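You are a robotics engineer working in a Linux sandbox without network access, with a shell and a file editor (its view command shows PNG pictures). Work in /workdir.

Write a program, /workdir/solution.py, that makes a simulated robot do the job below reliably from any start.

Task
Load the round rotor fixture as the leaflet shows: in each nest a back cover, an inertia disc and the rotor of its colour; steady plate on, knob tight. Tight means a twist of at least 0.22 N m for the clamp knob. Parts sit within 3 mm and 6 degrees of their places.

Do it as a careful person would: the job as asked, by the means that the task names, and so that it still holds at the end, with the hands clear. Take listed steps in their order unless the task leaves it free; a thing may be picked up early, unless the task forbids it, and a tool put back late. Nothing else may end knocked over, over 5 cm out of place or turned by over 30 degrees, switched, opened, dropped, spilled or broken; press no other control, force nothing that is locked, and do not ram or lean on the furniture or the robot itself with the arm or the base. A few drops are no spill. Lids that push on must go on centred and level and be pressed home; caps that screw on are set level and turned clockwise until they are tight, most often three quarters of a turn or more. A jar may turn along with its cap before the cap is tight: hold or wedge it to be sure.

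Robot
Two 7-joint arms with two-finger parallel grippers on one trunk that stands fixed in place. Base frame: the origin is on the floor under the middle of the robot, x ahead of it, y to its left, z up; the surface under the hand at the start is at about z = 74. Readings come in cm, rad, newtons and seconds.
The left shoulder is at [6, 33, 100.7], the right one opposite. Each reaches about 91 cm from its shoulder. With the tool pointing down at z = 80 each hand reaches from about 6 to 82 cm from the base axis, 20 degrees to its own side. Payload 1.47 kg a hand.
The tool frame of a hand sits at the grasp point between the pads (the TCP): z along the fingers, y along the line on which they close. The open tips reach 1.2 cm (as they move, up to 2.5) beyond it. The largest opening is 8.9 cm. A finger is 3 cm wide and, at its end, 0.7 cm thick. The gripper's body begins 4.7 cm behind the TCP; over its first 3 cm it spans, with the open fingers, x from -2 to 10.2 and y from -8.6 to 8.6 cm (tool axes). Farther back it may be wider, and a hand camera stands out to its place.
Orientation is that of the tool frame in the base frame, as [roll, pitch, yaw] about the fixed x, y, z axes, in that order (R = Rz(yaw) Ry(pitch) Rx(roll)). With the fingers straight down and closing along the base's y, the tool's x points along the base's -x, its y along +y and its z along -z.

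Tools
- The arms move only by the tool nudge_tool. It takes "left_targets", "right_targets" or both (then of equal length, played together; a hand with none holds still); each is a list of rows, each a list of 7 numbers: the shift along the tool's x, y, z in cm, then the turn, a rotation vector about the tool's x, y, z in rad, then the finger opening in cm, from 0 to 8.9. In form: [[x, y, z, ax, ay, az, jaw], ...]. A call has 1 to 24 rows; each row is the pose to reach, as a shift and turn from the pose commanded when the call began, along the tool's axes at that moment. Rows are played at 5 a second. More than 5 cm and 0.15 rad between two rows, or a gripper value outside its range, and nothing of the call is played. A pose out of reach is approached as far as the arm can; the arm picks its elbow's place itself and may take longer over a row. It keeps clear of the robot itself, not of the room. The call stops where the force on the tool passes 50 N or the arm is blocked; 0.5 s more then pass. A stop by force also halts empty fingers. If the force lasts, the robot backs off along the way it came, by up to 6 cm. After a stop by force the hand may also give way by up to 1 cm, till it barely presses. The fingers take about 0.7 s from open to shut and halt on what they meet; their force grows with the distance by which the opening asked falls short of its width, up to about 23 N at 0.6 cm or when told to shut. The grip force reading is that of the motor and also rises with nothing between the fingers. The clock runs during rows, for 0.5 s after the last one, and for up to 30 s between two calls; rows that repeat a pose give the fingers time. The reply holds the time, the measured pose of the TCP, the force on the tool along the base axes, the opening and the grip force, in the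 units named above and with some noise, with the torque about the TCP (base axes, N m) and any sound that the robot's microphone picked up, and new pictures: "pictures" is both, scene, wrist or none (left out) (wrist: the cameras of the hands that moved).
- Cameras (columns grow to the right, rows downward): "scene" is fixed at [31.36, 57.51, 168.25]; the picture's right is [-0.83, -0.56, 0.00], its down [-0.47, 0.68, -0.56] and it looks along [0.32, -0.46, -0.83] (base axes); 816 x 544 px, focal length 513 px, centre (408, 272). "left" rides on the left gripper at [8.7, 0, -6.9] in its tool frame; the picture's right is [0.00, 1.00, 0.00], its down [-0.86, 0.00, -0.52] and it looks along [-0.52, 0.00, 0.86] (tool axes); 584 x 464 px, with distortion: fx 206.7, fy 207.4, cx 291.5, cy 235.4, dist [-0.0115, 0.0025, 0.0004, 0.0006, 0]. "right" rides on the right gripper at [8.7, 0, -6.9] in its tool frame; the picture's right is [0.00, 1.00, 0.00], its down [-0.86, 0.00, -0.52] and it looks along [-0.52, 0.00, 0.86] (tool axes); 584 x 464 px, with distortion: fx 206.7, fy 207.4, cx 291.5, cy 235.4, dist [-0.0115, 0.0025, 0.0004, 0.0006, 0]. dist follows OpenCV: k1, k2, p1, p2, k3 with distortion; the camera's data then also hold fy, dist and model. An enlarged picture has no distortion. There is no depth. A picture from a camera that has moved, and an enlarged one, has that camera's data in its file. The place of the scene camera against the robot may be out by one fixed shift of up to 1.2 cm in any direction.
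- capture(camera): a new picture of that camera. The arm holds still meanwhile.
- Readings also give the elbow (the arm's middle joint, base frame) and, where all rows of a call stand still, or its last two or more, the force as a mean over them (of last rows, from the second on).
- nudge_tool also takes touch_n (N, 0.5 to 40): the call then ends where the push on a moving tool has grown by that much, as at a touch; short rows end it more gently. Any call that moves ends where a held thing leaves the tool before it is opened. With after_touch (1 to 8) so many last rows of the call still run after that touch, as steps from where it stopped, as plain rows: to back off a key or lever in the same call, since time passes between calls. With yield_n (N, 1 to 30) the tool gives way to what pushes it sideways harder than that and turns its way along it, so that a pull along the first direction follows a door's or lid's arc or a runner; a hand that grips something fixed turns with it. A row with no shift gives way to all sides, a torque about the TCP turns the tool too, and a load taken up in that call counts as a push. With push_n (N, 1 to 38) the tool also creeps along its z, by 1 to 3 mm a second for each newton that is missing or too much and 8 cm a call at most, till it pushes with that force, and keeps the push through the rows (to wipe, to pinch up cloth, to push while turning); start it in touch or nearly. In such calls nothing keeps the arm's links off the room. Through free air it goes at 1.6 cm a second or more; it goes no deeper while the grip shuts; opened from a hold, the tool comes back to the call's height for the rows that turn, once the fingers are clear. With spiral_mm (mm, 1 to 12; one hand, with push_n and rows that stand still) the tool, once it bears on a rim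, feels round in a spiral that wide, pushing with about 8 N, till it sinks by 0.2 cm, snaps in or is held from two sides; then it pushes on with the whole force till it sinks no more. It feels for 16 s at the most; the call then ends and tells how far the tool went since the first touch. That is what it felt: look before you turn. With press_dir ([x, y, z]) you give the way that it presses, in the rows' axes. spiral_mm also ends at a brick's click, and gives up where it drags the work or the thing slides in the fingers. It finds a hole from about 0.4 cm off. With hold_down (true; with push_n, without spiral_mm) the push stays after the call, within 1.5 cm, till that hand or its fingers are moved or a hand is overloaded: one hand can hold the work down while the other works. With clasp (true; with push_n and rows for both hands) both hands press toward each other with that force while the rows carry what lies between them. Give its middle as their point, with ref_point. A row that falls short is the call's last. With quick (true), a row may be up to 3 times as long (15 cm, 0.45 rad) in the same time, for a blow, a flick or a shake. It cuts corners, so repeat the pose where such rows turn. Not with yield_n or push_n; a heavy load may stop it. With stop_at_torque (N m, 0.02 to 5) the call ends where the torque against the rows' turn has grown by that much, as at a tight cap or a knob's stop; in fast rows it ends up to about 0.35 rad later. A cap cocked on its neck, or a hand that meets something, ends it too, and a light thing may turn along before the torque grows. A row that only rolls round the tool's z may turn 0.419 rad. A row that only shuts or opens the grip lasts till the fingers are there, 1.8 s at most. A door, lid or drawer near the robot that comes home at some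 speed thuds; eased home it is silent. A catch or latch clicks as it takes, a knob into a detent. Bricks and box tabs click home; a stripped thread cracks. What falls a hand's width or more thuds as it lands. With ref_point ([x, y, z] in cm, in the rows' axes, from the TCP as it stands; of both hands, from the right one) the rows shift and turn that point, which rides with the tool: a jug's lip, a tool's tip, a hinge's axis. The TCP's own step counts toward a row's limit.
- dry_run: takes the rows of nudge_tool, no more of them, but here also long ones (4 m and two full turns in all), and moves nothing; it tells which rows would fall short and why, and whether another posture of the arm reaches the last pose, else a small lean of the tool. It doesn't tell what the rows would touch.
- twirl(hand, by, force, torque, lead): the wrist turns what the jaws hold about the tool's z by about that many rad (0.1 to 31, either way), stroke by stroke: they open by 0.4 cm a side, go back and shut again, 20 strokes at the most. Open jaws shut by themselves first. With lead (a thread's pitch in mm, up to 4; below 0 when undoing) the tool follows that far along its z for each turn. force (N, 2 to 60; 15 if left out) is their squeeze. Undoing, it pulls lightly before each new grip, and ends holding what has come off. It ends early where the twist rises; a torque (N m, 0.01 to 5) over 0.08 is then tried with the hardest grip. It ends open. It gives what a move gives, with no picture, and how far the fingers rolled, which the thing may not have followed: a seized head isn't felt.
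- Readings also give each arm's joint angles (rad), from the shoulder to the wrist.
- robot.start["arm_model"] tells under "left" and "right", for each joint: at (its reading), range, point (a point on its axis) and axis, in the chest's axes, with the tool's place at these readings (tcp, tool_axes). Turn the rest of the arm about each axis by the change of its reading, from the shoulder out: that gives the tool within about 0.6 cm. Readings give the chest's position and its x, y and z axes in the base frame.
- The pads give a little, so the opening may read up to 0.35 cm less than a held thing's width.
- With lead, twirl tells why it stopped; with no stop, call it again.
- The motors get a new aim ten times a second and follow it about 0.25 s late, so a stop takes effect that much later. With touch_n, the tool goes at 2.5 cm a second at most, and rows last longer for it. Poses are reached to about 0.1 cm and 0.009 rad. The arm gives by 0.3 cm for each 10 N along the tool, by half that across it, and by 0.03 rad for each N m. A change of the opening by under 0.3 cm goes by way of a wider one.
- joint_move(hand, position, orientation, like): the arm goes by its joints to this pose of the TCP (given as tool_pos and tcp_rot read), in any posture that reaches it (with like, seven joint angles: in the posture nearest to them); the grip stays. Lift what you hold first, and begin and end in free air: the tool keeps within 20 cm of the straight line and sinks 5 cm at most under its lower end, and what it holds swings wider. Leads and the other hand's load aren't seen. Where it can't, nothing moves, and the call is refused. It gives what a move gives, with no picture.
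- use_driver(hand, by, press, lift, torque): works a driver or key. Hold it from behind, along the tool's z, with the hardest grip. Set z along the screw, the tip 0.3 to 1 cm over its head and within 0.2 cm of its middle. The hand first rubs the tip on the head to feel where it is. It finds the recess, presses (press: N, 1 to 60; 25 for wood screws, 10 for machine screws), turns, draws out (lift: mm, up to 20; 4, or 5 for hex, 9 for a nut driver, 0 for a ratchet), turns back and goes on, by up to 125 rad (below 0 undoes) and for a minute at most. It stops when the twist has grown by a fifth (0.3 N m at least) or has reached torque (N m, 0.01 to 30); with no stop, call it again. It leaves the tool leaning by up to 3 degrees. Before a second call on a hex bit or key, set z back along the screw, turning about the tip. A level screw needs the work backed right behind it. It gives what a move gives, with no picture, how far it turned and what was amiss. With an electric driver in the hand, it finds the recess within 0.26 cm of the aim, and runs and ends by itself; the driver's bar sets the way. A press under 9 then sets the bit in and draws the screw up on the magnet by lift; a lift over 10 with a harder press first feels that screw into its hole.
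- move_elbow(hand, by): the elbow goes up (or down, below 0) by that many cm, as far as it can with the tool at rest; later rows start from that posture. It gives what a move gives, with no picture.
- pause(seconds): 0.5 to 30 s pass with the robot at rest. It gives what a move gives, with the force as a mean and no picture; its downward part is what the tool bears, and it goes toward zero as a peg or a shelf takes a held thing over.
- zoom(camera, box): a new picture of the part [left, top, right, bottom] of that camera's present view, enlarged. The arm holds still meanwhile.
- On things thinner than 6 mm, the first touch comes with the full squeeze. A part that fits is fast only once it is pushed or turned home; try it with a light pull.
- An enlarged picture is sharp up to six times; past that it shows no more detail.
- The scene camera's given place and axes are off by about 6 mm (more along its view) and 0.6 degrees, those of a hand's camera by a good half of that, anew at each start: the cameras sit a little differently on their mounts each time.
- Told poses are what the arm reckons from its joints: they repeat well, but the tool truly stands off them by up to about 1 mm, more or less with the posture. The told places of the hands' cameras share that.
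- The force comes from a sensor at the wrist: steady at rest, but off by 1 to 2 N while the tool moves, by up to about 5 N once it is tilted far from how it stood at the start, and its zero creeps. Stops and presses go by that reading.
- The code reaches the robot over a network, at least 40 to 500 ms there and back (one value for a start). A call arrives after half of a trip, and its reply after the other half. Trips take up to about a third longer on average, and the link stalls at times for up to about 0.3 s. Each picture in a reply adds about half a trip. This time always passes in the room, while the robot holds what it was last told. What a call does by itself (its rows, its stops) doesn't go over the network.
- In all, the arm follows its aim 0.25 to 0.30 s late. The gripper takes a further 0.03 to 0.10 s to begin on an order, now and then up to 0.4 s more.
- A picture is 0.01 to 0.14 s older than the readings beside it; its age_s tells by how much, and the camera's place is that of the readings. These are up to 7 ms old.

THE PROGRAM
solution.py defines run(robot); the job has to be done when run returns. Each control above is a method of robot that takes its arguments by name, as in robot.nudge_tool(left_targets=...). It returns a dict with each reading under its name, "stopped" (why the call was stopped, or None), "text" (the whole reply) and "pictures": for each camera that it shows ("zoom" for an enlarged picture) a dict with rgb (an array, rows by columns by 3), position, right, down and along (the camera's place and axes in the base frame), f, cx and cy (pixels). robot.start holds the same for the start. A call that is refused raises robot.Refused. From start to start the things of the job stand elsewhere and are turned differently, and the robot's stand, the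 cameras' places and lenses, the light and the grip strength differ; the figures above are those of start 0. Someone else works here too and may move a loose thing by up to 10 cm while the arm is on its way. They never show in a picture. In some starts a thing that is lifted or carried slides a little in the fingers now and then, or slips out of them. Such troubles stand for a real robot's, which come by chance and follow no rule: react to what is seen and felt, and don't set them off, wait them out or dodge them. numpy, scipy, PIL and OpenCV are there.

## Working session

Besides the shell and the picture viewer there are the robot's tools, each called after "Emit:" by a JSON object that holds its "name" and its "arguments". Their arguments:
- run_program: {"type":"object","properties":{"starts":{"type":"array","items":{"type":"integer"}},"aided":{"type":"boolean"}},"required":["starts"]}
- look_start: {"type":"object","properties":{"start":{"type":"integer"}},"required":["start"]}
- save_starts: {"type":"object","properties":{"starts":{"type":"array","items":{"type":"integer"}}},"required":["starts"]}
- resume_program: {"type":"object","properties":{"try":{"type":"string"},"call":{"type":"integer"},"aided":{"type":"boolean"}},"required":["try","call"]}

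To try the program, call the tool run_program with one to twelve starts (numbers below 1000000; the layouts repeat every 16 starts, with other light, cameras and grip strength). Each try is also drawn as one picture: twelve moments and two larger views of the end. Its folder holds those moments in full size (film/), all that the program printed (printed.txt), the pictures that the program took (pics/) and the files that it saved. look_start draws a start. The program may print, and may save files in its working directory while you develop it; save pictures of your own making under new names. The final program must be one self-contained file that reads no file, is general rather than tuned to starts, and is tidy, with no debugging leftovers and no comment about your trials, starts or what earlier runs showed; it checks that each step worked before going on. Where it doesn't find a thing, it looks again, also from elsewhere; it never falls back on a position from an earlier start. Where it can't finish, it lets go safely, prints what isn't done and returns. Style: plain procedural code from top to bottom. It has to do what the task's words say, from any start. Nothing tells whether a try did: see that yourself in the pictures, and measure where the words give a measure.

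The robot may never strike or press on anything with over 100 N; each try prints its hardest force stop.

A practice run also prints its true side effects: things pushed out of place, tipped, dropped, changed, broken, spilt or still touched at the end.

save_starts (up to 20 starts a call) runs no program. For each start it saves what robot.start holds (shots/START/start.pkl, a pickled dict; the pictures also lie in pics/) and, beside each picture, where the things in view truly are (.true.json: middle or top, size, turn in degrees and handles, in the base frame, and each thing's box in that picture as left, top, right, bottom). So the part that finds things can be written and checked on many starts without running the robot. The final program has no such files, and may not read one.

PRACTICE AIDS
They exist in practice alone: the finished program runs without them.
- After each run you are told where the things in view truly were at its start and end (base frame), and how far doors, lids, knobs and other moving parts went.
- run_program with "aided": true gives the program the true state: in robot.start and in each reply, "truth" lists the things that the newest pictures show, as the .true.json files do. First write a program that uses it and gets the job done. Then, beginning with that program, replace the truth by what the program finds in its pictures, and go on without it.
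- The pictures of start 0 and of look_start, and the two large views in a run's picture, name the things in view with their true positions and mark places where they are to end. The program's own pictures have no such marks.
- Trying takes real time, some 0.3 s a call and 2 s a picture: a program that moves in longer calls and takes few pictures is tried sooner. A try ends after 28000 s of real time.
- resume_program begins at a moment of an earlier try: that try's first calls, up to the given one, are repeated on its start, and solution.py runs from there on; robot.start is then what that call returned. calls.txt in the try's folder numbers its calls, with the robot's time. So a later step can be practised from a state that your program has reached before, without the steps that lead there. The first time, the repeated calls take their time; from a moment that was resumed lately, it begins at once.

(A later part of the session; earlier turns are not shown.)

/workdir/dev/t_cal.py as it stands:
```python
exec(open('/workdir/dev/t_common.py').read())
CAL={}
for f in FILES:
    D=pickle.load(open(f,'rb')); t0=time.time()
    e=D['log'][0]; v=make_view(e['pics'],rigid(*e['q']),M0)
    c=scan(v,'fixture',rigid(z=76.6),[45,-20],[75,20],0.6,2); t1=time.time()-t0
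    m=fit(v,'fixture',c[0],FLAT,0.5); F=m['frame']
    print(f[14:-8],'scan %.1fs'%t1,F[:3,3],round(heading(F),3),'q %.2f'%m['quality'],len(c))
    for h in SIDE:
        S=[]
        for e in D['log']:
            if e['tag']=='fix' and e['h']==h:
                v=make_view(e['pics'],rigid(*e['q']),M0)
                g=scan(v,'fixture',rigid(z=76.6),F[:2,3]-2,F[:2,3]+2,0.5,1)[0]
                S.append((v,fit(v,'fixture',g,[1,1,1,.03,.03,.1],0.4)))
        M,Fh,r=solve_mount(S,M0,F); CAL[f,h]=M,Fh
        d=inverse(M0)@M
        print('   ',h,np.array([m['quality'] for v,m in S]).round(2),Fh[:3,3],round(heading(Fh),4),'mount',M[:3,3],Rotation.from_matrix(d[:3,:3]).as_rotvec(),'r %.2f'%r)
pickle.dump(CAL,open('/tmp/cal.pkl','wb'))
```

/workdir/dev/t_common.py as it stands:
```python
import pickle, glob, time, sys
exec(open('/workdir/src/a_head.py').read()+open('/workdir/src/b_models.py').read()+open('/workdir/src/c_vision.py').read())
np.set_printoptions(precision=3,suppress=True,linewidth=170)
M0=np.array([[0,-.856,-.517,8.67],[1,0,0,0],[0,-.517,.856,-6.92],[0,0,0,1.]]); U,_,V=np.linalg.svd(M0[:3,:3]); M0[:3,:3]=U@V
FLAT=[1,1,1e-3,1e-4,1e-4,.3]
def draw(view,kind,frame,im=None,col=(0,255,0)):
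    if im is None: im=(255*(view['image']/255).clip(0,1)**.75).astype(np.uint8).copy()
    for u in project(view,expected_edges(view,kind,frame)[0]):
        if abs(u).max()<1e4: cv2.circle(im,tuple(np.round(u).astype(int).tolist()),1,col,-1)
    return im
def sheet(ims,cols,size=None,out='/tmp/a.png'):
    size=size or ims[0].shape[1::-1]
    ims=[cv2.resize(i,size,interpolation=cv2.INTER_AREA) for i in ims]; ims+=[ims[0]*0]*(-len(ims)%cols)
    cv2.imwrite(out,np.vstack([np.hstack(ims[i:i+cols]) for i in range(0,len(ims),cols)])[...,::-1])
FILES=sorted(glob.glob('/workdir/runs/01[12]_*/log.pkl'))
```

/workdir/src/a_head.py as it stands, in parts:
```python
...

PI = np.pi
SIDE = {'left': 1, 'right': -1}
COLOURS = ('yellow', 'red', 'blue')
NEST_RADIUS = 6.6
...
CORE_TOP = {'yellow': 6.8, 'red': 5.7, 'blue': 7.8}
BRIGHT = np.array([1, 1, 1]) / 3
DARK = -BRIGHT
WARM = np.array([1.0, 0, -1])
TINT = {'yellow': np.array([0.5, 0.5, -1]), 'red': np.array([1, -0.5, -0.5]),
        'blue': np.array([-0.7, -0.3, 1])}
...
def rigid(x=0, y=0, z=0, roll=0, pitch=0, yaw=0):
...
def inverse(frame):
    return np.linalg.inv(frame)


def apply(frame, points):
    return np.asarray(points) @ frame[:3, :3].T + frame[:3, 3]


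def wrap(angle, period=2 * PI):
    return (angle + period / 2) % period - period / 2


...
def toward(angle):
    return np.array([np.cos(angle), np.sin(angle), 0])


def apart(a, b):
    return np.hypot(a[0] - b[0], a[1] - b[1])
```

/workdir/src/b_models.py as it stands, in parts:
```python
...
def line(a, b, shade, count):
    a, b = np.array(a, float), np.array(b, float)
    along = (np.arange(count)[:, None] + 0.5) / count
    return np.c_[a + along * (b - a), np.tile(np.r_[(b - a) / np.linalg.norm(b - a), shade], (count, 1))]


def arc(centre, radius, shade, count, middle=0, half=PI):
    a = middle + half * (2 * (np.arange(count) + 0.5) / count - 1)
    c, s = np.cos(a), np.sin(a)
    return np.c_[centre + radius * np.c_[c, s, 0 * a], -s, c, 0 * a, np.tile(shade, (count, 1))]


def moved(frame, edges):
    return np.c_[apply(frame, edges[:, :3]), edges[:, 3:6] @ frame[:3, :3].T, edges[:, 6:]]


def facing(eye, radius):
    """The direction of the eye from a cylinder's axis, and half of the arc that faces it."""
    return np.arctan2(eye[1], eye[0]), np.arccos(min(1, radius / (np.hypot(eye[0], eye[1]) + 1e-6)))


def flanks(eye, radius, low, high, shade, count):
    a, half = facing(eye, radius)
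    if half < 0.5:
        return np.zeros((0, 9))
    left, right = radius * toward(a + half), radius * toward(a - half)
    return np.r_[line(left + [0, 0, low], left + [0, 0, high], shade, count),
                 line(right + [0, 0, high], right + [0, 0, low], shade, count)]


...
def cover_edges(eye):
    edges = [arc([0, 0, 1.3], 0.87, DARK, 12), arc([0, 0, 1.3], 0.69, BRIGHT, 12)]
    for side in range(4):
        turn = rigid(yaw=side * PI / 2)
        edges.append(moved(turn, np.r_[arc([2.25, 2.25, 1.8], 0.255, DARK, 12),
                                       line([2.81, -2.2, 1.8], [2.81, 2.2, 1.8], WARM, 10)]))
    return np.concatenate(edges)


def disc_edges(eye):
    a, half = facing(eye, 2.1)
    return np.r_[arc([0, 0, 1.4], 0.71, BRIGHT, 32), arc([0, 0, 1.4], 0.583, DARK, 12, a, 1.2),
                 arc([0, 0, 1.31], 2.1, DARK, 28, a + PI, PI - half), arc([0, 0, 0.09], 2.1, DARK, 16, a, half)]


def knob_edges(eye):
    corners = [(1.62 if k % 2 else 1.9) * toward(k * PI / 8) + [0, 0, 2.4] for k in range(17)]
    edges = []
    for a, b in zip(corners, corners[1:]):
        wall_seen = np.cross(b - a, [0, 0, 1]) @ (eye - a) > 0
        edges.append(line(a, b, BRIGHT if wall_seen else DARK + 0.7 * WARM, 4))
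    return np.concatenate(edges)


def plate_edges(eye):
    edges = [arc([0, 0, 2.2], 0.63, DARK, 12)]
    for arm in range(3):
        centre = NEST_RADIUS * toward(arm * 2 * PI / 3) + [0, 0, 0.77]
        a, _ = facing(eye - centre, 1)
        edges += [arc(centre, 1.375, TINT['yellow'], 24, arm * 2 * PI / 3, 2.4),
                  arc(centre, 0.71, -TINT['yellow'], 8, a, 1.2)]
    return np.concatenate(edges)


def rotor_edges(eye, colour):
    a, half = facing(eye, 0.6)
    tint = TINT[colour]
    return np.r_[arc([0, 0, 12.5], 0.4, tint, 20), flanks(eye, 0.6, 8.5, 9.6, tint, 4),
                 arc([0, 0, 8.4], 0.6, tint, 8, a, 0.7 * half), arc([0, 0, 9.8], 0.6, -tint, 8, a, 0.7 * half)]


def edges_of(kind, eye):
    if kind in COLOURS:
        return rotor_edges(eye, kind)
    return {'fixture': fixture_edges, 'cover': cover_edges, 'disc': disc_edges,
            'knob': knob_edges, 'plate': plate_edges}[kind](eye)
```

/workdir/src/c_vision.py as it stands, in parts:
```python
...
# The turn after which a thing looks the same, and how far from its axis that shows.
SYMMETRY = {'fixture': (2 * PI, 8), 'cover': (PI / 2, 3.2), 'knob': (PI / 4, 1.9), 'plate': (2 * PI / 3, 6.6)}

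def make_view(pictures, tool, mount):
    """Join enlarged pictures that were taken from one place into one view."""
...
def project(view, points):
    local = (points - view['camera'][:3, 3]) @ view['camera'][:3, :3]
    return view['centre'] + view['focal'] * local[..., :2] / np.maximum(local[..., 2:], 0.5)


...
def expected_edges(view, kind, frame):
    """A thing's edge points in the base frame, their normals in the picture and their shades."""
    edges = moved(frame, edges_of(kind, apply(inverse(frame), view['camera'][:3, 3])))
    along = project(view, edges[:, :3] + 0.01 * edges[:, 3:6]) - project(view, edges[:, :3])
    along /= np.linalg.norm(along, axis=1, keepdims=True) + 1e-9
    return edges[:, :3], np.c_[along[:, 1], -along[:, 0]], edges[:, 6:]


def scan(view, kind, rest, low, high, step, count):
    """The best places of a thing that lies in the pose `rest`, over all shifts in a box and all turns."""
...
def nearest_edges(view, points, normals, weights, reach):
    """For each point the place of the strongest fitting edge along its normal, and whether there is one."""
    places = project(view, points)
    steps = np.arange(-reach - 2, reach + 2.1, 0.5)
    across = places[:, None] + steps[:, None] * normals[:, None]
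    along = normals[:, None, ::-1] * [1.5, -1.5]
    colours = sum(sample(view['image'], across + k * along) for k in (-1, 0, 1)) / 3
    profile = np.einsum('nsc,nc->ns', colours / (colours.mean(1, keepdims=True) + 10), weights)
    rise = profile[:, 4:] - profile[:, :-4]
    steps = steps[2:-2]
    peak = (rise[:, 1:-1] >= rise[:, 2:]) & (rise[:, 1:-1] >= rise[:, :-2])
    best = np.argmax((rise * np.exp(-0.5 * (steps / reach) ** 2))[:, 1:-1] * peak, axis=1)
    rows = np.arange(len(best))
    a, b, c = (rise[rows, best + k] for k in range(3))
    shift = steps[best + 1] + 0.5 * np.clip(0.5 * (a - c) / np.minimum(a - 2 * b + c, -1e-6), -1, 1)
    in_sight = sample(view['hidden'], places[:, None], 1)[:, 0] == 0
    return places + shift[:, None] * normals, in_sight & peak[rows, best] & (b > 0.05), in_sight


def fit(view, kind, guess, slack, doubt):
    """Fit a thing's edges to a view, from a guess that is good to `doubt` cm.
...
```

View /tmp/a.png

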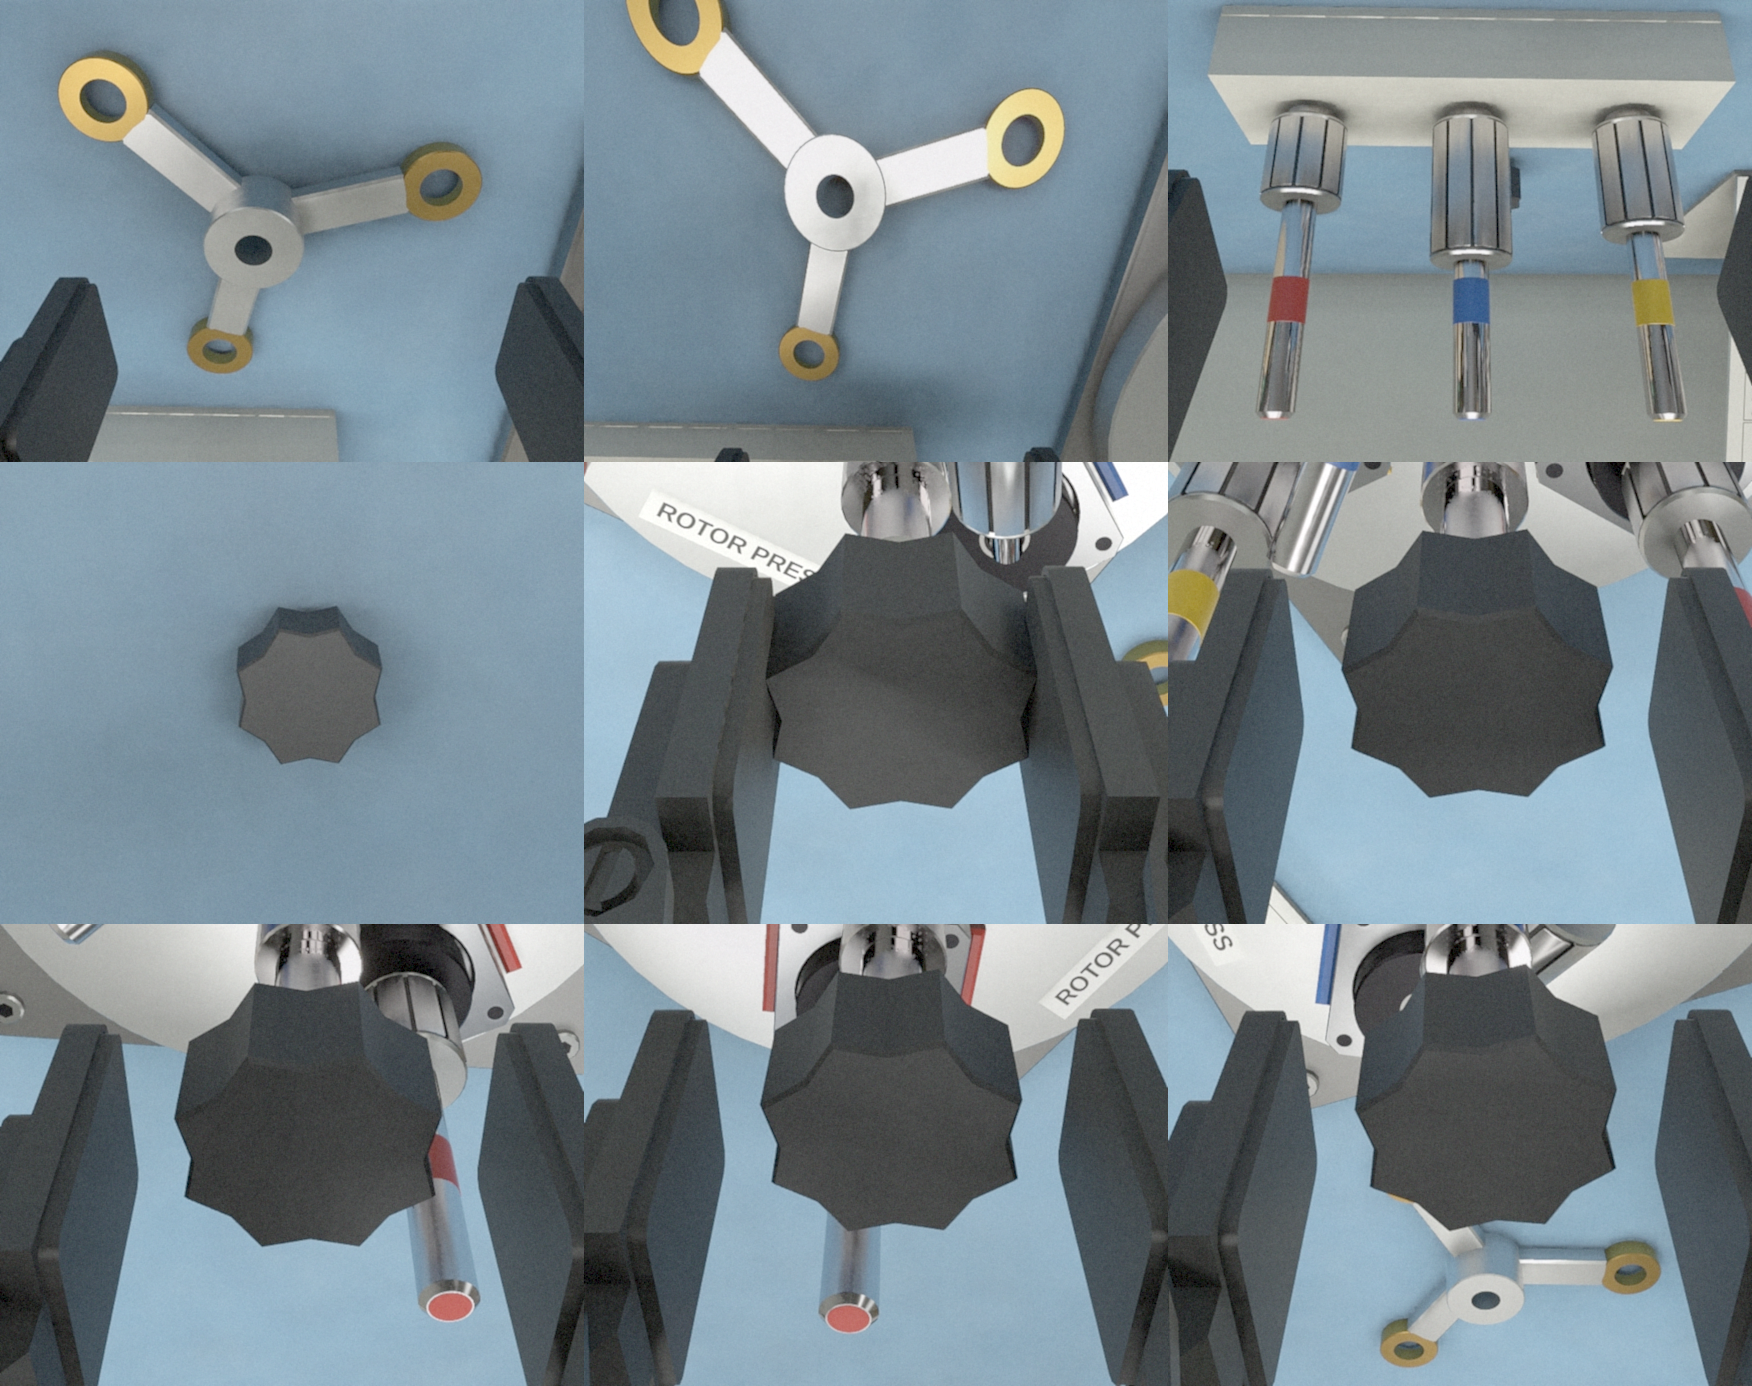

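```bash
cd /workdir; sed -i "s/if e\['tag'\]=='fix' and e\['h'\]==h:/if e['tag'] in ('fix','survey') and e['h']==h:/" dev/t_cal.py; sed -i "s/^    e=D\['log'\]\[0\].*/    F=rigid(*D['F'])/; /^    c=scan/d; /^    m=fit(v,'fixture',c/d; /^    print(f\[14/d" dev/t_cal.py; python3 dev/t_cal.py | cut -c1-150
cat > dev/t_shape.py <<'EOF'
exec(open('/workdir/dev/t_common.py').read())
CAL=pickle.load(open('/tmp/cal.pkl','rb'))
def knob(eye,s):
    ro,ri,lo,hi=s
    C=[(ri if k%2 else ro)*toward(k*PI/8) for k in range(17)]; C0=[(1.62 if k%2 else 1.9)*toward(k*PI/8) for k in range(17)]; E=[]
    for a,b,a0,b0 in zip(C,C[1:],C0,C0[1:]):
        z=lo if np.cross(b0-a0,[0,0,1])@(eye-a0)>0 else hi
        E.append(line(a+[0,0,z],b+[0,0,z],DARK+0.3*WARM,4))
    return np.concatenate(E)
def plate(eye,s):
    R,r,hi,lo,w,za,zl,rh,rb,N=s; a,half=facing(eye,1.65); E=[arc([0,0,2.2],rb,DARK,12),arc([0,0,2.2],rh,BRIGHT+WARM,12,a+PI,1.3)]
    for k in range(3):
        T=rigid(yaw=k*2*PI/3); e=apply(inverse(T),eye); c=np.array([N,0,0]); a,half=facing(e-[6.6,0,0],1.375)
        o=arc(c,R,TINT['yellow'],24,0,2.3); ang=np.arctan2(o[:,1],o[:,0]-N); o[:,2]=np.where(abs(wrap(ang-a))<half,lo,hi)
        E.append(moved(T,np.r_[o,arc(c+[0,0,hi],r,-TINT['yellow'],8,a,1.2),line([5,w,za],[2.2,w,za],BRIGHT+WARM,6),line([2.2,-w,za],[5,-w,za],BRIGHT+WARM,6)]))
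    return np.concatenate(E)
def rotor(col):
    def f(eye,s):
        rt,rs,b0,b1,rc,ct=s; a,half=facing(eye,0.6); t=TINT[col]
        return np.r_[arc([0,0,12.5],rt,t,20),flanks(eye,rs,8.5,9.6,t,4),arc([0,0,b0],rs,t,8,a,.7*half),arc([0,0,b1],rs,-t,8,a,.7*half),arc([0,0,ct],rc,BRIGHT,16,a,1.0)]
    return f
def cover(eye,s):
    r1,r2,z,p,rh,w=s; E=[arc([0,0,z],r1,DARK,12),arc([0,0,z],r2,BRIGHT,12)]
    for k in range(4): E.append(moved(rigid(yaw=k*PI/2),np.r_[arc([p,p,1.8],rh,DARK,12),line([w,-2.2,1.8],[w,2.2,1.8],WARM,10)]))
    return np.concatenate(E)
def disc(eye,s):
    r1,r2,R,hi,lo=s; a,half=facing(eye,2.1)
    return np.r_[arc([0,0,1.4],r1,BRIGHT,32),arc([0,0,1.4],r2,DARK,12,a,1.2),arc([0,0,hi],R,DARK,28,a+PI,PI-half),arc([0,0,lo],R,DARK,16,a,half)]
def learn(kind,shape,s):
    global edges_of
    s=np.array(s,float); s0=s.copy(); V=[]; edges_of=lambda k,eye:shape(eye,s); rest=rigid(z=74.6 if kind in COLOURS else 74)
    for f in FILES:
        for e in pickle.load(open(f,'rb'))['log']:
            if kind in e['tag'] and 'tooth' not in e['tag'] and e['pics']:
                v=make_view(e['pics'],rigid(*e['q']),CAL[f,e['h']][0]); c=e['centre'][:2]; w=2.5 if kind=='plate' else .6
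                g=scan(v,kind,rest,c-w,c+w,0.2,1)
                if g: V.append([v,g[0],e['truth']])
    for it in range(4):
        H=np.eye(len(s))/.3**2; g=(s-s0)/.3**2; Q=[]
        for x in V:
            v=x[0]; m=fit(v,kind,x[1],FLAT,0.2); T=x[1]=m['frame']; Q.append(m['quality'])
            P,N,W=expected_edges(v,kind,T); q,ok,_=nearest_edges(v,P,N,W,5 if it<2 else 2.5); eye=apply(inverse(T),v['camera'][:3,3])
            def res(y):
                return ((project(v,apply(T@rigid(y[0],y[1],yaw=y[2]),shape(eye,s+y[3:])[:,:3]))-q)*N).sum(1)[ok]
            y=np.zeros(3+len(s)); r=res(y); J=np.stack([(res(y+1e-5*e)-r)/1e-5 for e in np.eye(len(y))],1); w=1/(1+r**2)
            A=J.T@(J*w[:,None])+np.diag([0,0,1]+[0]*len(s)); b=J.T@(w*r); K=A[3:,:3]@np.linalg.inv(A[:3,:3]); H+=A[3:,3:]-K@A[:3,3:]; g+=b[3:]-K@b[:3]
        s-=np.linalg.solve(H,g)
    print(kind,len(V),s,'q',np.percentile(Q,[0,10,50]),'err',np.std([x[1][:2,3]-x[2]['centre'][:2] for x in V],0),np.mean([x[1][:2,3]-x[2]['centre'][:2] for x in V],0))
    return [draw(x[0],kind,x[1]) for x in V[:2]]
ims=learn('knob',knob,[1.9,1.62,.3,2.35])+learn('plate',plate,[1.375,.71,.77,.05,.8,.7,0,1.65,.63,6.6])
for c in COLOURS: ims+=learn(c,rotor(c),[.4,.6,8.4,9.8,1.43,CORE_TOP[c]])[:1]
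learn('cover',cover,[.87,.69,1.3,2.25,.255,2.81]); learn('disc',disc,[.71,.583,2.1,1.31,.09])
sheet(ims[:6],3,(584,462))
EOF
python3 dev/t_shape.py
```

```text
    left [1.   0.88 1.   1.   0.88 0.89] [58.502  0.451 76.585] 0.0002 mount [ 8.578 -0.274 -6.378] [-0.003  0.006 -0.001] r 0.24
    right [1.   0.92 1.   1.   0.92 0.92] [58.491  0.541 76.666] -0.0009 mount [ 8.433 -0.2   -7.419] [ 0.005 -0.003  0.004] r 0.24
    left [0.99 0.92 1.   1.   0.89 0.87] [58.457 -4.464 76.665] 0.0011 mount [ 9.09  -0.038 -7.701] [-0.002 -0.002  0.001] r 0.24
    right [1.   0.96 1.   1.   0.94 0.95] [58.463 -4.527 76.602] -0.0012 mount [ 9.071 -0.087 -7.27 ] [0.002 0.003 0.004] r 0.21
    left [1.   0.89 1.   1.   0.97 0.98] [63.508 -4.559 76.679] -0.0003 mount [ 9.047  0.133 -7.332] [-0.002 -0.001  0.008] r 0.21
    right [1.   0.99 1.   1.   0.92 0.96] [63.578 -4.497 76.638] 0.0011 mount [ 8.469 -0.089 -6.435] [-0.002  0.003  0.001] r 0.19
    left [1.   0.9  1.   1.   0.99 0.99] [63.522 -4.454 76.562] 0.0016 mount [ 8.289 -0.364 -7.09 ] [ 0.002  0.001 -0.007] r 0.20
    right [1.   0.98 1.   1.   0.92 0.96] [63.51  -4.42  76.555] 0.0028 mount [ 8.563 -0.103 -6.927] [-0.005 -0.005 -0.003] r 0.22
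    left [1.   0.9  0.97 0.99 1.   0.99] [63.556 -9.438 76.638] 0.0031 mount [ 8.666 -0.081 -6.956] [0.001 0.002 0.   ] r 0.28
    right [1.   0.99 1.   1.   0.99 0.99] [63.492 -9.473 76.63 ] 0.0013 mount [ 8.996  0.285 -7.596] [0.001 0.009 0.001] r 0.14
    left [1.   0.9  1.   1.   0.97 0.97] [63.464 -4.334 76.666] 0.0013 mount [ 8.782 -0.095 -7.094] [-0.007  0.002  0.006] r 0.28
    right [1.   0.93 1.   1.   0.93 0.96] [63.375 -4.417 76.622] 0.0027 mount [ 9.108 -0.145 -7.685] [0.001 0.001 0.003] r 0.25
    left [1.   0.91 1.   1.   0.93 0.92] [58.521 10.498 76.645] -0.0004 mount [ 8.784 -0.199 -7.   ] [-0.001  0.     0.004] r 0.19
    right [1.   0.97 1.   1.   0.91 0.89] [58.511 10.576 76.658] 0.0015 mount [ 8.639 -0.026 -6.849] [ 0.001  0.005 -0.002] r 0.15
    left [1.   0.88 1.   1.   0.88 0.9 ] [58.52   0.553 76.664] 0.0024 mount [ 9.003  0.168 -7.06 ] [-0.003  0.002  0.002] r 0.18
    right [1.   0.96 1.   1.   0.93 0.92] [58.511  0.511 76.606] -0.0004 mount [ 8.513  0.257 -7.064] [ 0.003  0.003 -0.   ] r 0.21
    left [1.   0.88 1.   1.   0.88 0.89] [58.465  5.375 76.72 ] -0.0025 mount [ 7.802  0.508 -6.093] [-0.007  0.002  0.001] r 0.15
    right [0.98 0.95 1.   1.   0.88 0.89] [58.461  5.513 76.681] 0.0017 mount [ 8.513 -0.359 -6.531] [ 0.004 -0.001 -0.001] r 0.14
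    left [1.   0.92 1.   1.   0.88 0.88] [58.491  0.552 76.687] 0.0034 mount [ 8.504  0.481 -7.522] [-0.002 -0.002 -0.003] r 0.25
    right [1.   0.95 1.   1.   0.94 0.91] [58.5    0.508 76.647] 0.0001 mount [ 8.859 -0.043 -7.086] [-0.002 -0.005 -0.002] r 0.17
knob 10 [1.859 1.568 0.722 2.699] q [0.594 0.608 0.734] err [0.098 0.07 ] [ 0.08  -0.026]
plate 10 [1.391 0.671 0.719 0.244 0.739 0.724 0.    1.648 0.617 6.595] q [0.756 0.762 0.843] err [1.045 1.225] [ 0.147 -0.308]
yellow 10 [0.419 0.609 8.409 9.811 1.384 6.913] q [0.85  0.88  0.917] err [0.057 0.041] [-0.006  0.01 ]
red 10 [0.418 0.61  8.401 9.814 1.252 5.438] q [0.717 0.822 0.875] err [0.048 0.078] [-0.001  0.024]
blue 10 [0.418 0.608 8.385 9.798 1.349 7.623] q [0.7  0.73 0.8 ] err [0.065 0.065] [0.014 0.004]
cover 30 [0.873 0.698 1.285 2.252 0.253 2.82 ] q [0.786 0.821 0.911] err [0.052 0.071] [-0.007 -0.018]
disc 30 [0.711 0.581 2.096 1.304 0.07 ] q [0.886 0.939 1.   ] err [0.061 0.093] [-0.006 -0.022]
```

```bash
cd /workdir; python3 - <<'EOF'
s=open('dev/t_shape.py').read()
s=s.replace("A=J.T@(J*w[:,None])+np.diag([0,0,1]+[0]*len(s)); b=J.T@(w*r);","pw=0 if kind=='plate' else 1e4; A=J.T@(J*w[:,None])+np.diag([pw,pw,1]+[0]*len(s)); b=J.T@(w*r); b[:2]+=pw*T[:2,:2].T@(T[:2,3]-x[2]['centre'][:2]);")
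s=s[:s.index("ims=learn('knob'")]+"""ims=learn('knob',knob,[1.9,1.62,.3,2.35])
L=pickle.load(open('runs/007_start0/log.pkl','rb')); print([(i,e['tag']) for i,e in enumerate(L)])
g=lambda im:(255*(im/255.)**.7).astype(np.uint8)
ims+=[g(e['pic']['rgb']) for e in L if 'rotor' in e['tag']][1:5]
sheet(ims,3,(584,462))
"""
open('dev/t_shape2.py','w').write(s)
EOF
python3 dev/t_shape2.py
```

```text
knob 10 [1.892 1.596 0.294 2.369] q [0.562 0.661 0.711] err [0.06  0.048] [-0.003  0.001]
[(0, 'disc_pre'), (1, 'disc_over'), (2, 'disc_over'), (3, 'disc_in'), (4, 'disc_set'), (5, 'disc_pre'), (6, 'disc_over'), (7, 'disc_over'), (8, 'disc_in'), (9, 'disc_set'), (10, 'disc_grip'), (11, 'disc_pre'), (12, 'disc_over'), (13, 'disc_over'), (14, 'disc_in'), (15, 'disc_set'), (16, 'rotor_pre'), (17, 'rotor_grip'), (18, 'rotor_air'), (19, 'rotor_over'), (20, 'rotor_over'), (21, 'rotor_set'), (22, 'rotor_pre'), (23, 'rotor_grip'), (24, 'rotor_air'), (25, 'rotor_over'), (26, 'rotor_over'), (27, 'rotor_set'), (28, 'rotor_pre'), (29, 'rotor_grip'), (30, 'rotor_air'), (31, 'rotor_over'), (32, 'rotor_over'), (33, 'rotor_set'), (34, 'plate_pre')]
```

View /tmp/a.png

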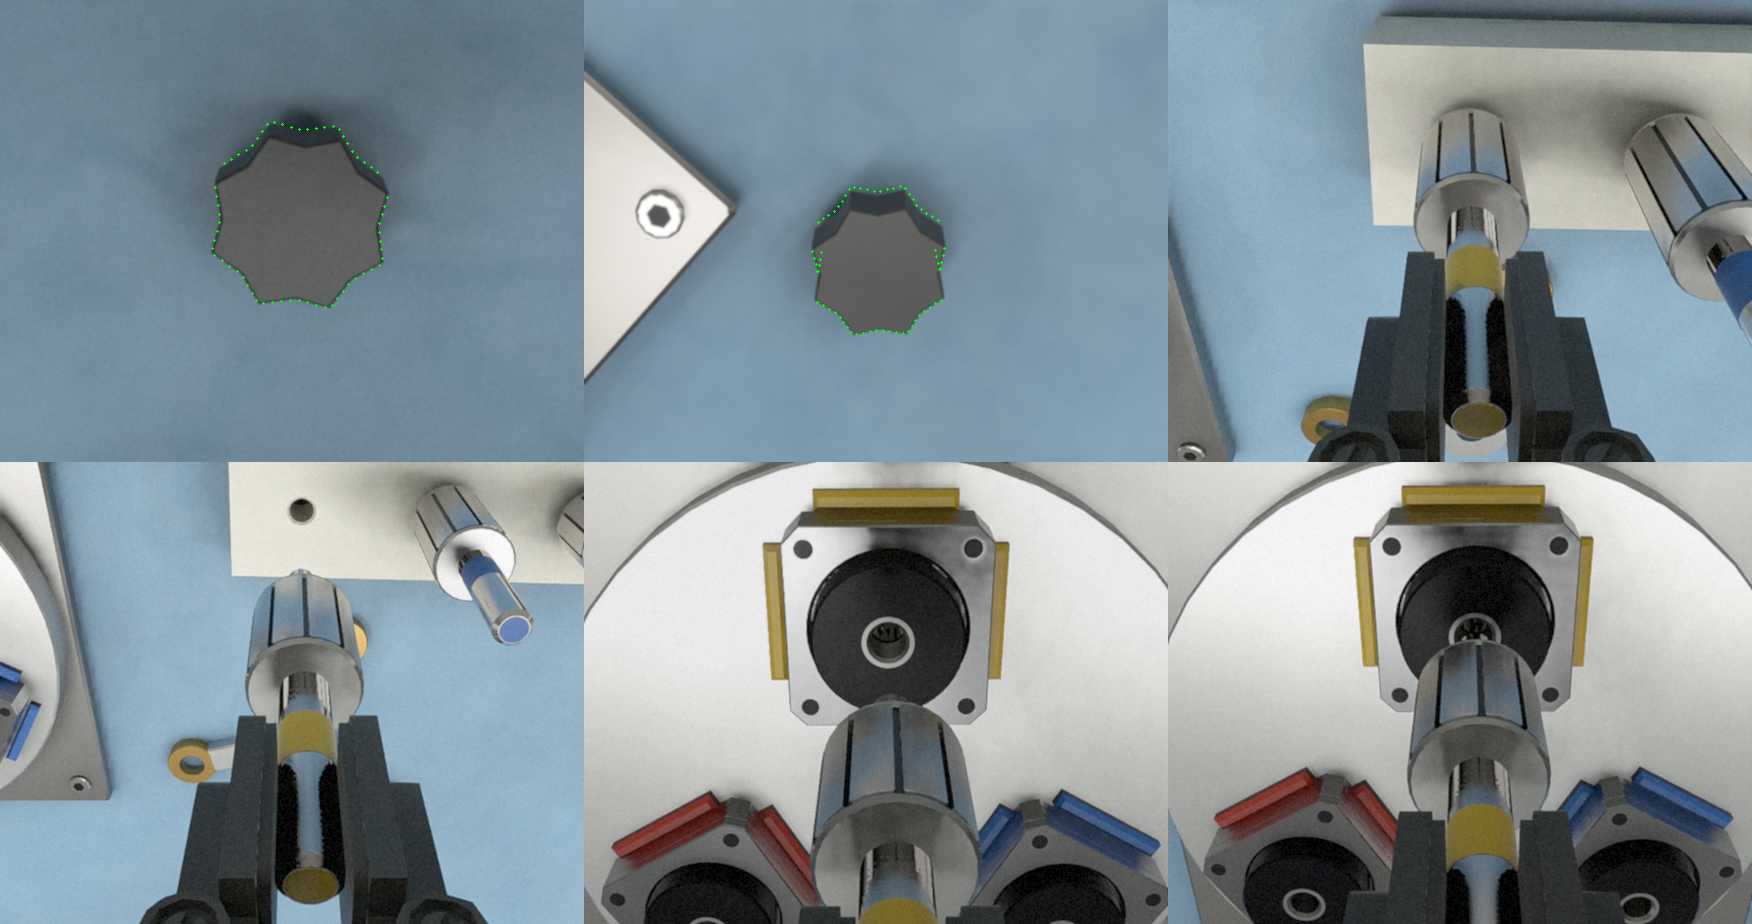

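```bash
cd /workdir; python3 - <<'EOF'
s=open('src/b_models.py').read()
a=s.index('def knob_edges'); b=s.index('def edges_of')
s=s[:a]+'''def knob_edges(eye):
    corners = [(1.596 if k % 2 else 1.892) * toward(k * PI / 8) for k in range(17)]
    edges = []
    for a, b in zip(corners, corners[1:]):
        wall_seen = np.cross(b - a, UP) @ (eye - a) > 0
        near = (a + b) @ (eye - a) / np.hypot(*(eye - a)[:2])
        if near > 1 if wall_seen else near < 1:
            height = 0.29 if wall_seen else 2.37
            edges.append(line(a + height * UP, b + height * UP, DARK + 0.5 * WARM, 4))
    return np.concatenate(edges)


def plate_edges(eye):
    edges = [arc(2.2 * UP, 0.617, DARK, 12), arc(2.2 * UP, 1.648, BRIGHT + WARM, 8, facing(eye, 1)[0] + PI, 1.3)]
    centre = np.array([NEST_RADIUS, 0, 0.72])
    for arm in range(3):
        turn = rigid(yaw=arm * 2 * PI / 3)
        a, half = facing(apply(inverse(turn), eye) - centre, 1.39)
        rim = arc(centre, 1.39, TINT['yellow'], 24, 0, 2.3)
        rim[(rim[:, :3] - centre) @ toward(a) > 1.39 * np.cos(half), 2] = 0.2
        edges.append(moved(turn, np.r_[rim, arc(centre, 0.68, -TINT['yellow'], 8, a, 1.2),
                                       line([5, 0.74, 0.72], [2.4, 0.74, 0.72], BRIGHT + WARM, 4),
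                                       line([2.4, -0.74, 0.72], [5, -0.74, 0.72], BRIGHT + WARM, 4)]))
    return np.concatenate(edges)


def rotor_edges(eye, colour):
    a, half = facing(eye, 0.6)
    tint = TINT[colour]
    return np.r_[arc(12.5 * UP, 0.418, tint, 20), flanks(eye, 0.609, 8.5, 9.6, tint, 4),
                 arc(8.4 * UP, 0.609, tint, 8, a, 0.7 * half), arc(9.81 * UP, 0.609, -tint, 8, a, 0.7 * half)]


def holder_edges(eye):
    corners = np.array([[9, -3, 0], [9, 3, 0], [-9, 3, 0], [-9, -3, 0], [9, -3, 0]])
    edges = []
    for a, b in zip(corners, corners[1:]):
        lift = 0.05 * UP if np.cross(b - a, UP) @ (eye - a) > 0 else 2.87 * UP
        edges.append(line(a + lift, b + lift, WARM, int(apart(a, b))))
    return np.concatenate(edges)


'''+s[b:]
s=s.replace("""    return {'fixture': fixture_edges, 'cover': cover_edges, 'disc': disc_edges,
            'knob': knob_edges, 'plate': plate_edges}[kind](eye)""","""    return {'fixture': fixture_edges, 'cover': cover_edges, 'disc': disc_edges,
            'knob': knob_edges, 'plate': plate_edges, 'holder': holder_edges}[kind](eye)""")
s=s.replace("arc([0, 0, 1.3], 0.87, DARK, 12), arc([0, 0, 1.3], 0.69, BRIGHT, 12)","arc(1.29 * UP, 0.873, DARK, 12), arc(1.29 * UP, 0.698, BRIGHT, 12)").replace("[2.81, -2.2, 1.8], [2.81, 2.2, 1.8]","[2.82, -2.2, 1.8], [2.82, 2.2, 1.8]")
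s=s.replace("arc([0, 0, 1.4], 0.71,","arc(1.4 * UP, 0.71,").replace("arc([0, 0, 1.4], 0.583,","arc(1.4 * UP, 0.581,").replace("arc([0, 0, 1.31], 2.1,","arc(1.3 * UP, 2.096,").replace("arc([0, 0, 0.09], 2.1,","arc(0.07 * UP, 2.096,")
s=s.replace("left + [0, 0, low], left + [0, 0, high]","left + low * UP, left + high * UP").replace("right + [0, 0, high], right + [0, 0, low]","right + high * UP, right + low * UP")
open('src/b_models.py','w').write(s)
s=open('src/a_head.py').read()
s=s.replace("PI = np.pi\n","PI = np.pi\nUP = np.array([0, 0, 1.0])\n").replace("DARK = -BRIGHT\n","DARK = -BRIGHT\nEITHER = np.zeros(3)\n")
open('src/a_head.py','w').write(s)
s=open('src/c_vision.py').read()
s=s.replace("""    profile = np.einsum('nsc,nc->ns', colours / (colours.mean(1, keepdims=True) + 10), weights)
    rise = profile[:, 4:] - profile[:, :-4]
""","""    change = (colours[:, 4:] - colours[:, :-4]) / (colours.mean(1, keepdims=True) + 10)
    rise = np.einsum('nsc,nc->ns', change, weights)
    either = ~weights.any(axis=1)
    rise[either] = abs(change[either]).mean(2)
""")
s=s.replace("""SYMMETRY = {'fixture': (2 * PI, 8), 'cover': (PI / 2, 3.2), 'knob': (PI / 4, 1.9), 'plate': (2 * PI / 3, 6.6)}""","""SYMMETRY = {'fixture': (2 * PI, 8), 'cover': (PI / 2, 3.2), 'knob': (PI / 4, 1.9), 'plate': (2 * PI / 3, 6.6),
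            'holder': (PI, 7)}""")
open('src/c_vision.py','w').write(s)
s=open('dev/t_shape2.py').read()
s=s[:s.index("ims=learn('knob'")]+"""
def rotor(col):
    def f(eye,s):
        rc,lo,hi,rh=s; a,half=facing(eye,1.43); ct=CORE_TOP[col]
        return np.r_[rotor_edges(eye,col),flanks(eye,rc,3,ct-.4,EITHER,8),arc(lo*UP,rc,EITHER,12,a,1.0),arc(hi*UP,rh,EITHER,12,a,1.0)]
    return f
ims=[]
for c in COLOURS: ims+=learn(c,rotor(c),[1.43,2.6,CORE_TOP[c],1.4])[:1]
sheet(ims,3,(584,462))
# fixture outline
for f in FILES[:3]:
  V=[make_view(e['pics'],rigid(*e['q']),CAL[f,e['h']][0]) for e in pickle.load(open(f,'rb'))['log'] if e['tag'] in('fix','survey')]; F=CAL[f,'left'][1]
  def score(E): 
    return np.mean([(lambda q,ok,ins,u:(ok&(np.linalg.norm(q-u,axis=1)<1.2)).sum()/max(ins.sum(),1))(*nearest_edges(v,P,N,E[:,6:],3),project(v,P)) for v in V for P,N in [ (lambda e:(e[:,:3],(lambda t:np.c_[t[:,1],-t[:,0]]/np.linalg.norm(t,axis=1)[:,None])(project(v,e[:,:3]+.01*e[:,3:6])-project(v,e[:,:3]))))(moved(F,E))]])
  print('base',max((round(score(np.concatenate([moved(rigid(yaw=k*PI/2),line([w,-10,z],[w,10,z],WARM,10)) for k in range(4)])),2),round(w,2),round(z,2)) for w in np.arange(10.7,12,.1) for z in np.arange(-2,-.5,.2)),
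   'platter',max((round(score(arc(0*UP,r,EITHER,40)),2),round(r,2)) for r in np.arange(10.3,11.5,.05)))
"""
open('dev/t_shape3.py','w').write(s)
EOF
python3 dev/t_shape3.py
```

```text
yellow 10 [1.424 2.981 6.848 1.351] q [0.679 0.829 0.869] err [0.055 0.039] [-0.008  0.01 ]
red 10 [1.405 2.467 5.262 1.211] q [0.702 0.713 0.75 ] err [0.047 0.078] [-0.003  0.023]
blue 10 [1.409 2.939 7.992 1.409] q [0.667 0.806 0.863] err [0.064 0.062] [0.014 0.002]
base (np.float64(0.57), np.float64(11.5), np.float64(-1.8)) platter (np.float64(0.77), np.float64(10.9))
base (np.float64(0.62), np.float64(11.5), np.float64(-2.0)) platter (np.float64(0.78), np.float64(10.85))
base (np.float64(0.54), np.float64(11.4), np.float64(-1.6)) platter (np.float64(0.72), np.float64(10.85))
```

View /tmp/a.png

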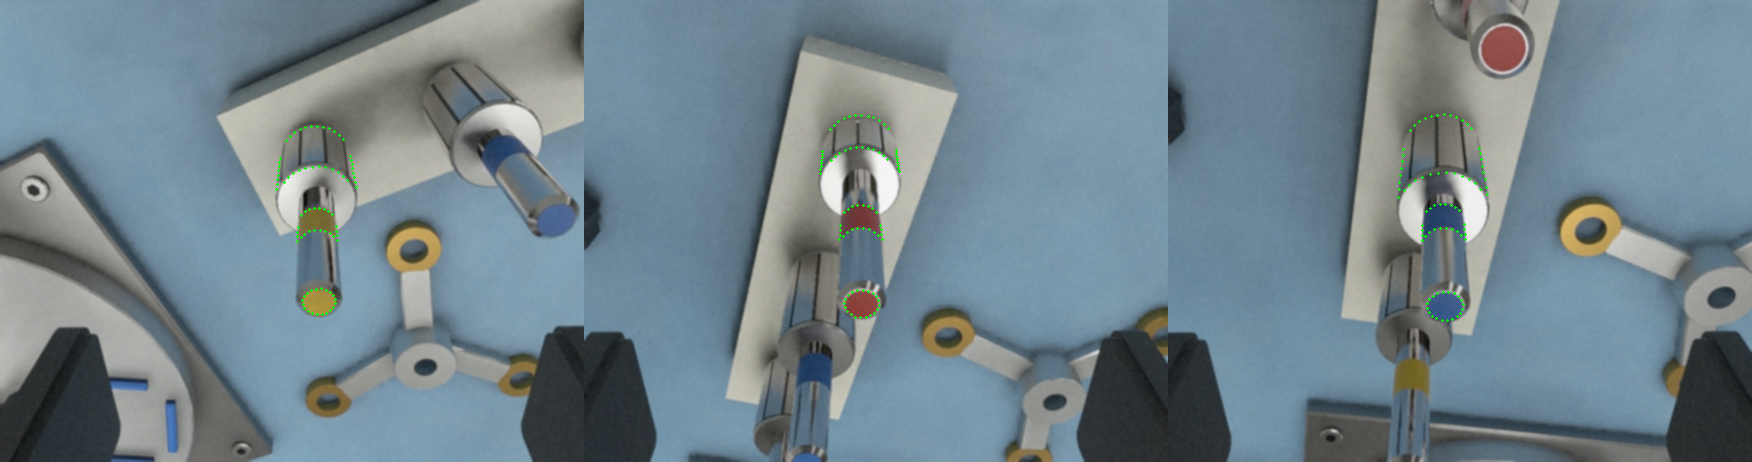

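```bash
cd /workdir; ls src dev; python3 - <<'EOF'
exec(open('/workdir/dev/t_common.py').read())
CAL=pickle.load(open('/tmp/cal.pkl','rb')); M=CAL[FILES[0],'right'][0]
L=pickle.load(open('runs/004_start0/log.pkl','rb')); e=L[30]
T=np.eye(4); T[:3,:3]=e['R']; T[:3,3]=e['p']; v=make_view([e['pic']],T,M)
im=(255*(v['image']/255).clip(0,1)**.7).astype(np.uint8); im=cv2.resize(im,None,fx=3,fy=3,interpolation=cv2.INTER_CUBIC)
for c,p,top in (('yellow',(65.3,-22.3),6.9),('blue',(65.1,-28.3),7.9),('red',(64.9,-34.3),5.9)):
    g=scan(v,c,rigid(z=74.6),np.array(p)-.5,np.array(p)+.5,.1,1)[0]; m=fit(v,c,g,[1,1,.1,1e-4,1e-4,1],.2); F=m['frame']; print(c,F[:3,3],m['quality'])
    eye=apply(inverse(F),v['camera'][:3,3]); a,half=facing(eye,1.42)
    E=np.r_[arc(2.96*UP,1.42,EITHER,9,a,half),arc(top*UP,1.42,EITHER,9,a,half),flanks(eye,1.42,3,top,EITHER,4),arc(2.3*UP,1.0,EITHER,5,a,half)]
    for u in project(v,apply(F,E[:,:3])): cv2.circle(im,tuple(np.round(u*3+1).astype(int).tolist()),2,(0,255,0),-1)
cv2.imwrite('/tmp/a.png',im[200:900,200:1650,::-1])
EOF
```

```text
dev:
collect.py
lib0.py
lib1.py
meas0.py
meas1.py
meas2.py
meas3.py
meas4.py
meas5.py
ortho.py
sheet.py
t_cal.py
t_common.py
t_shape.py
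t_shape2.py
t_shape3.py
t_step.py
t_survey.py
vis0.py

src:
a_head.py
b_models.py
c_vision.py
yellow [ 65.534 -22.215  74.615] 0.75
blue [ 65.324 -28.262  74.617] 0.75
red [ 65.169 -34.312  74.611] 0.7727272727272727
```

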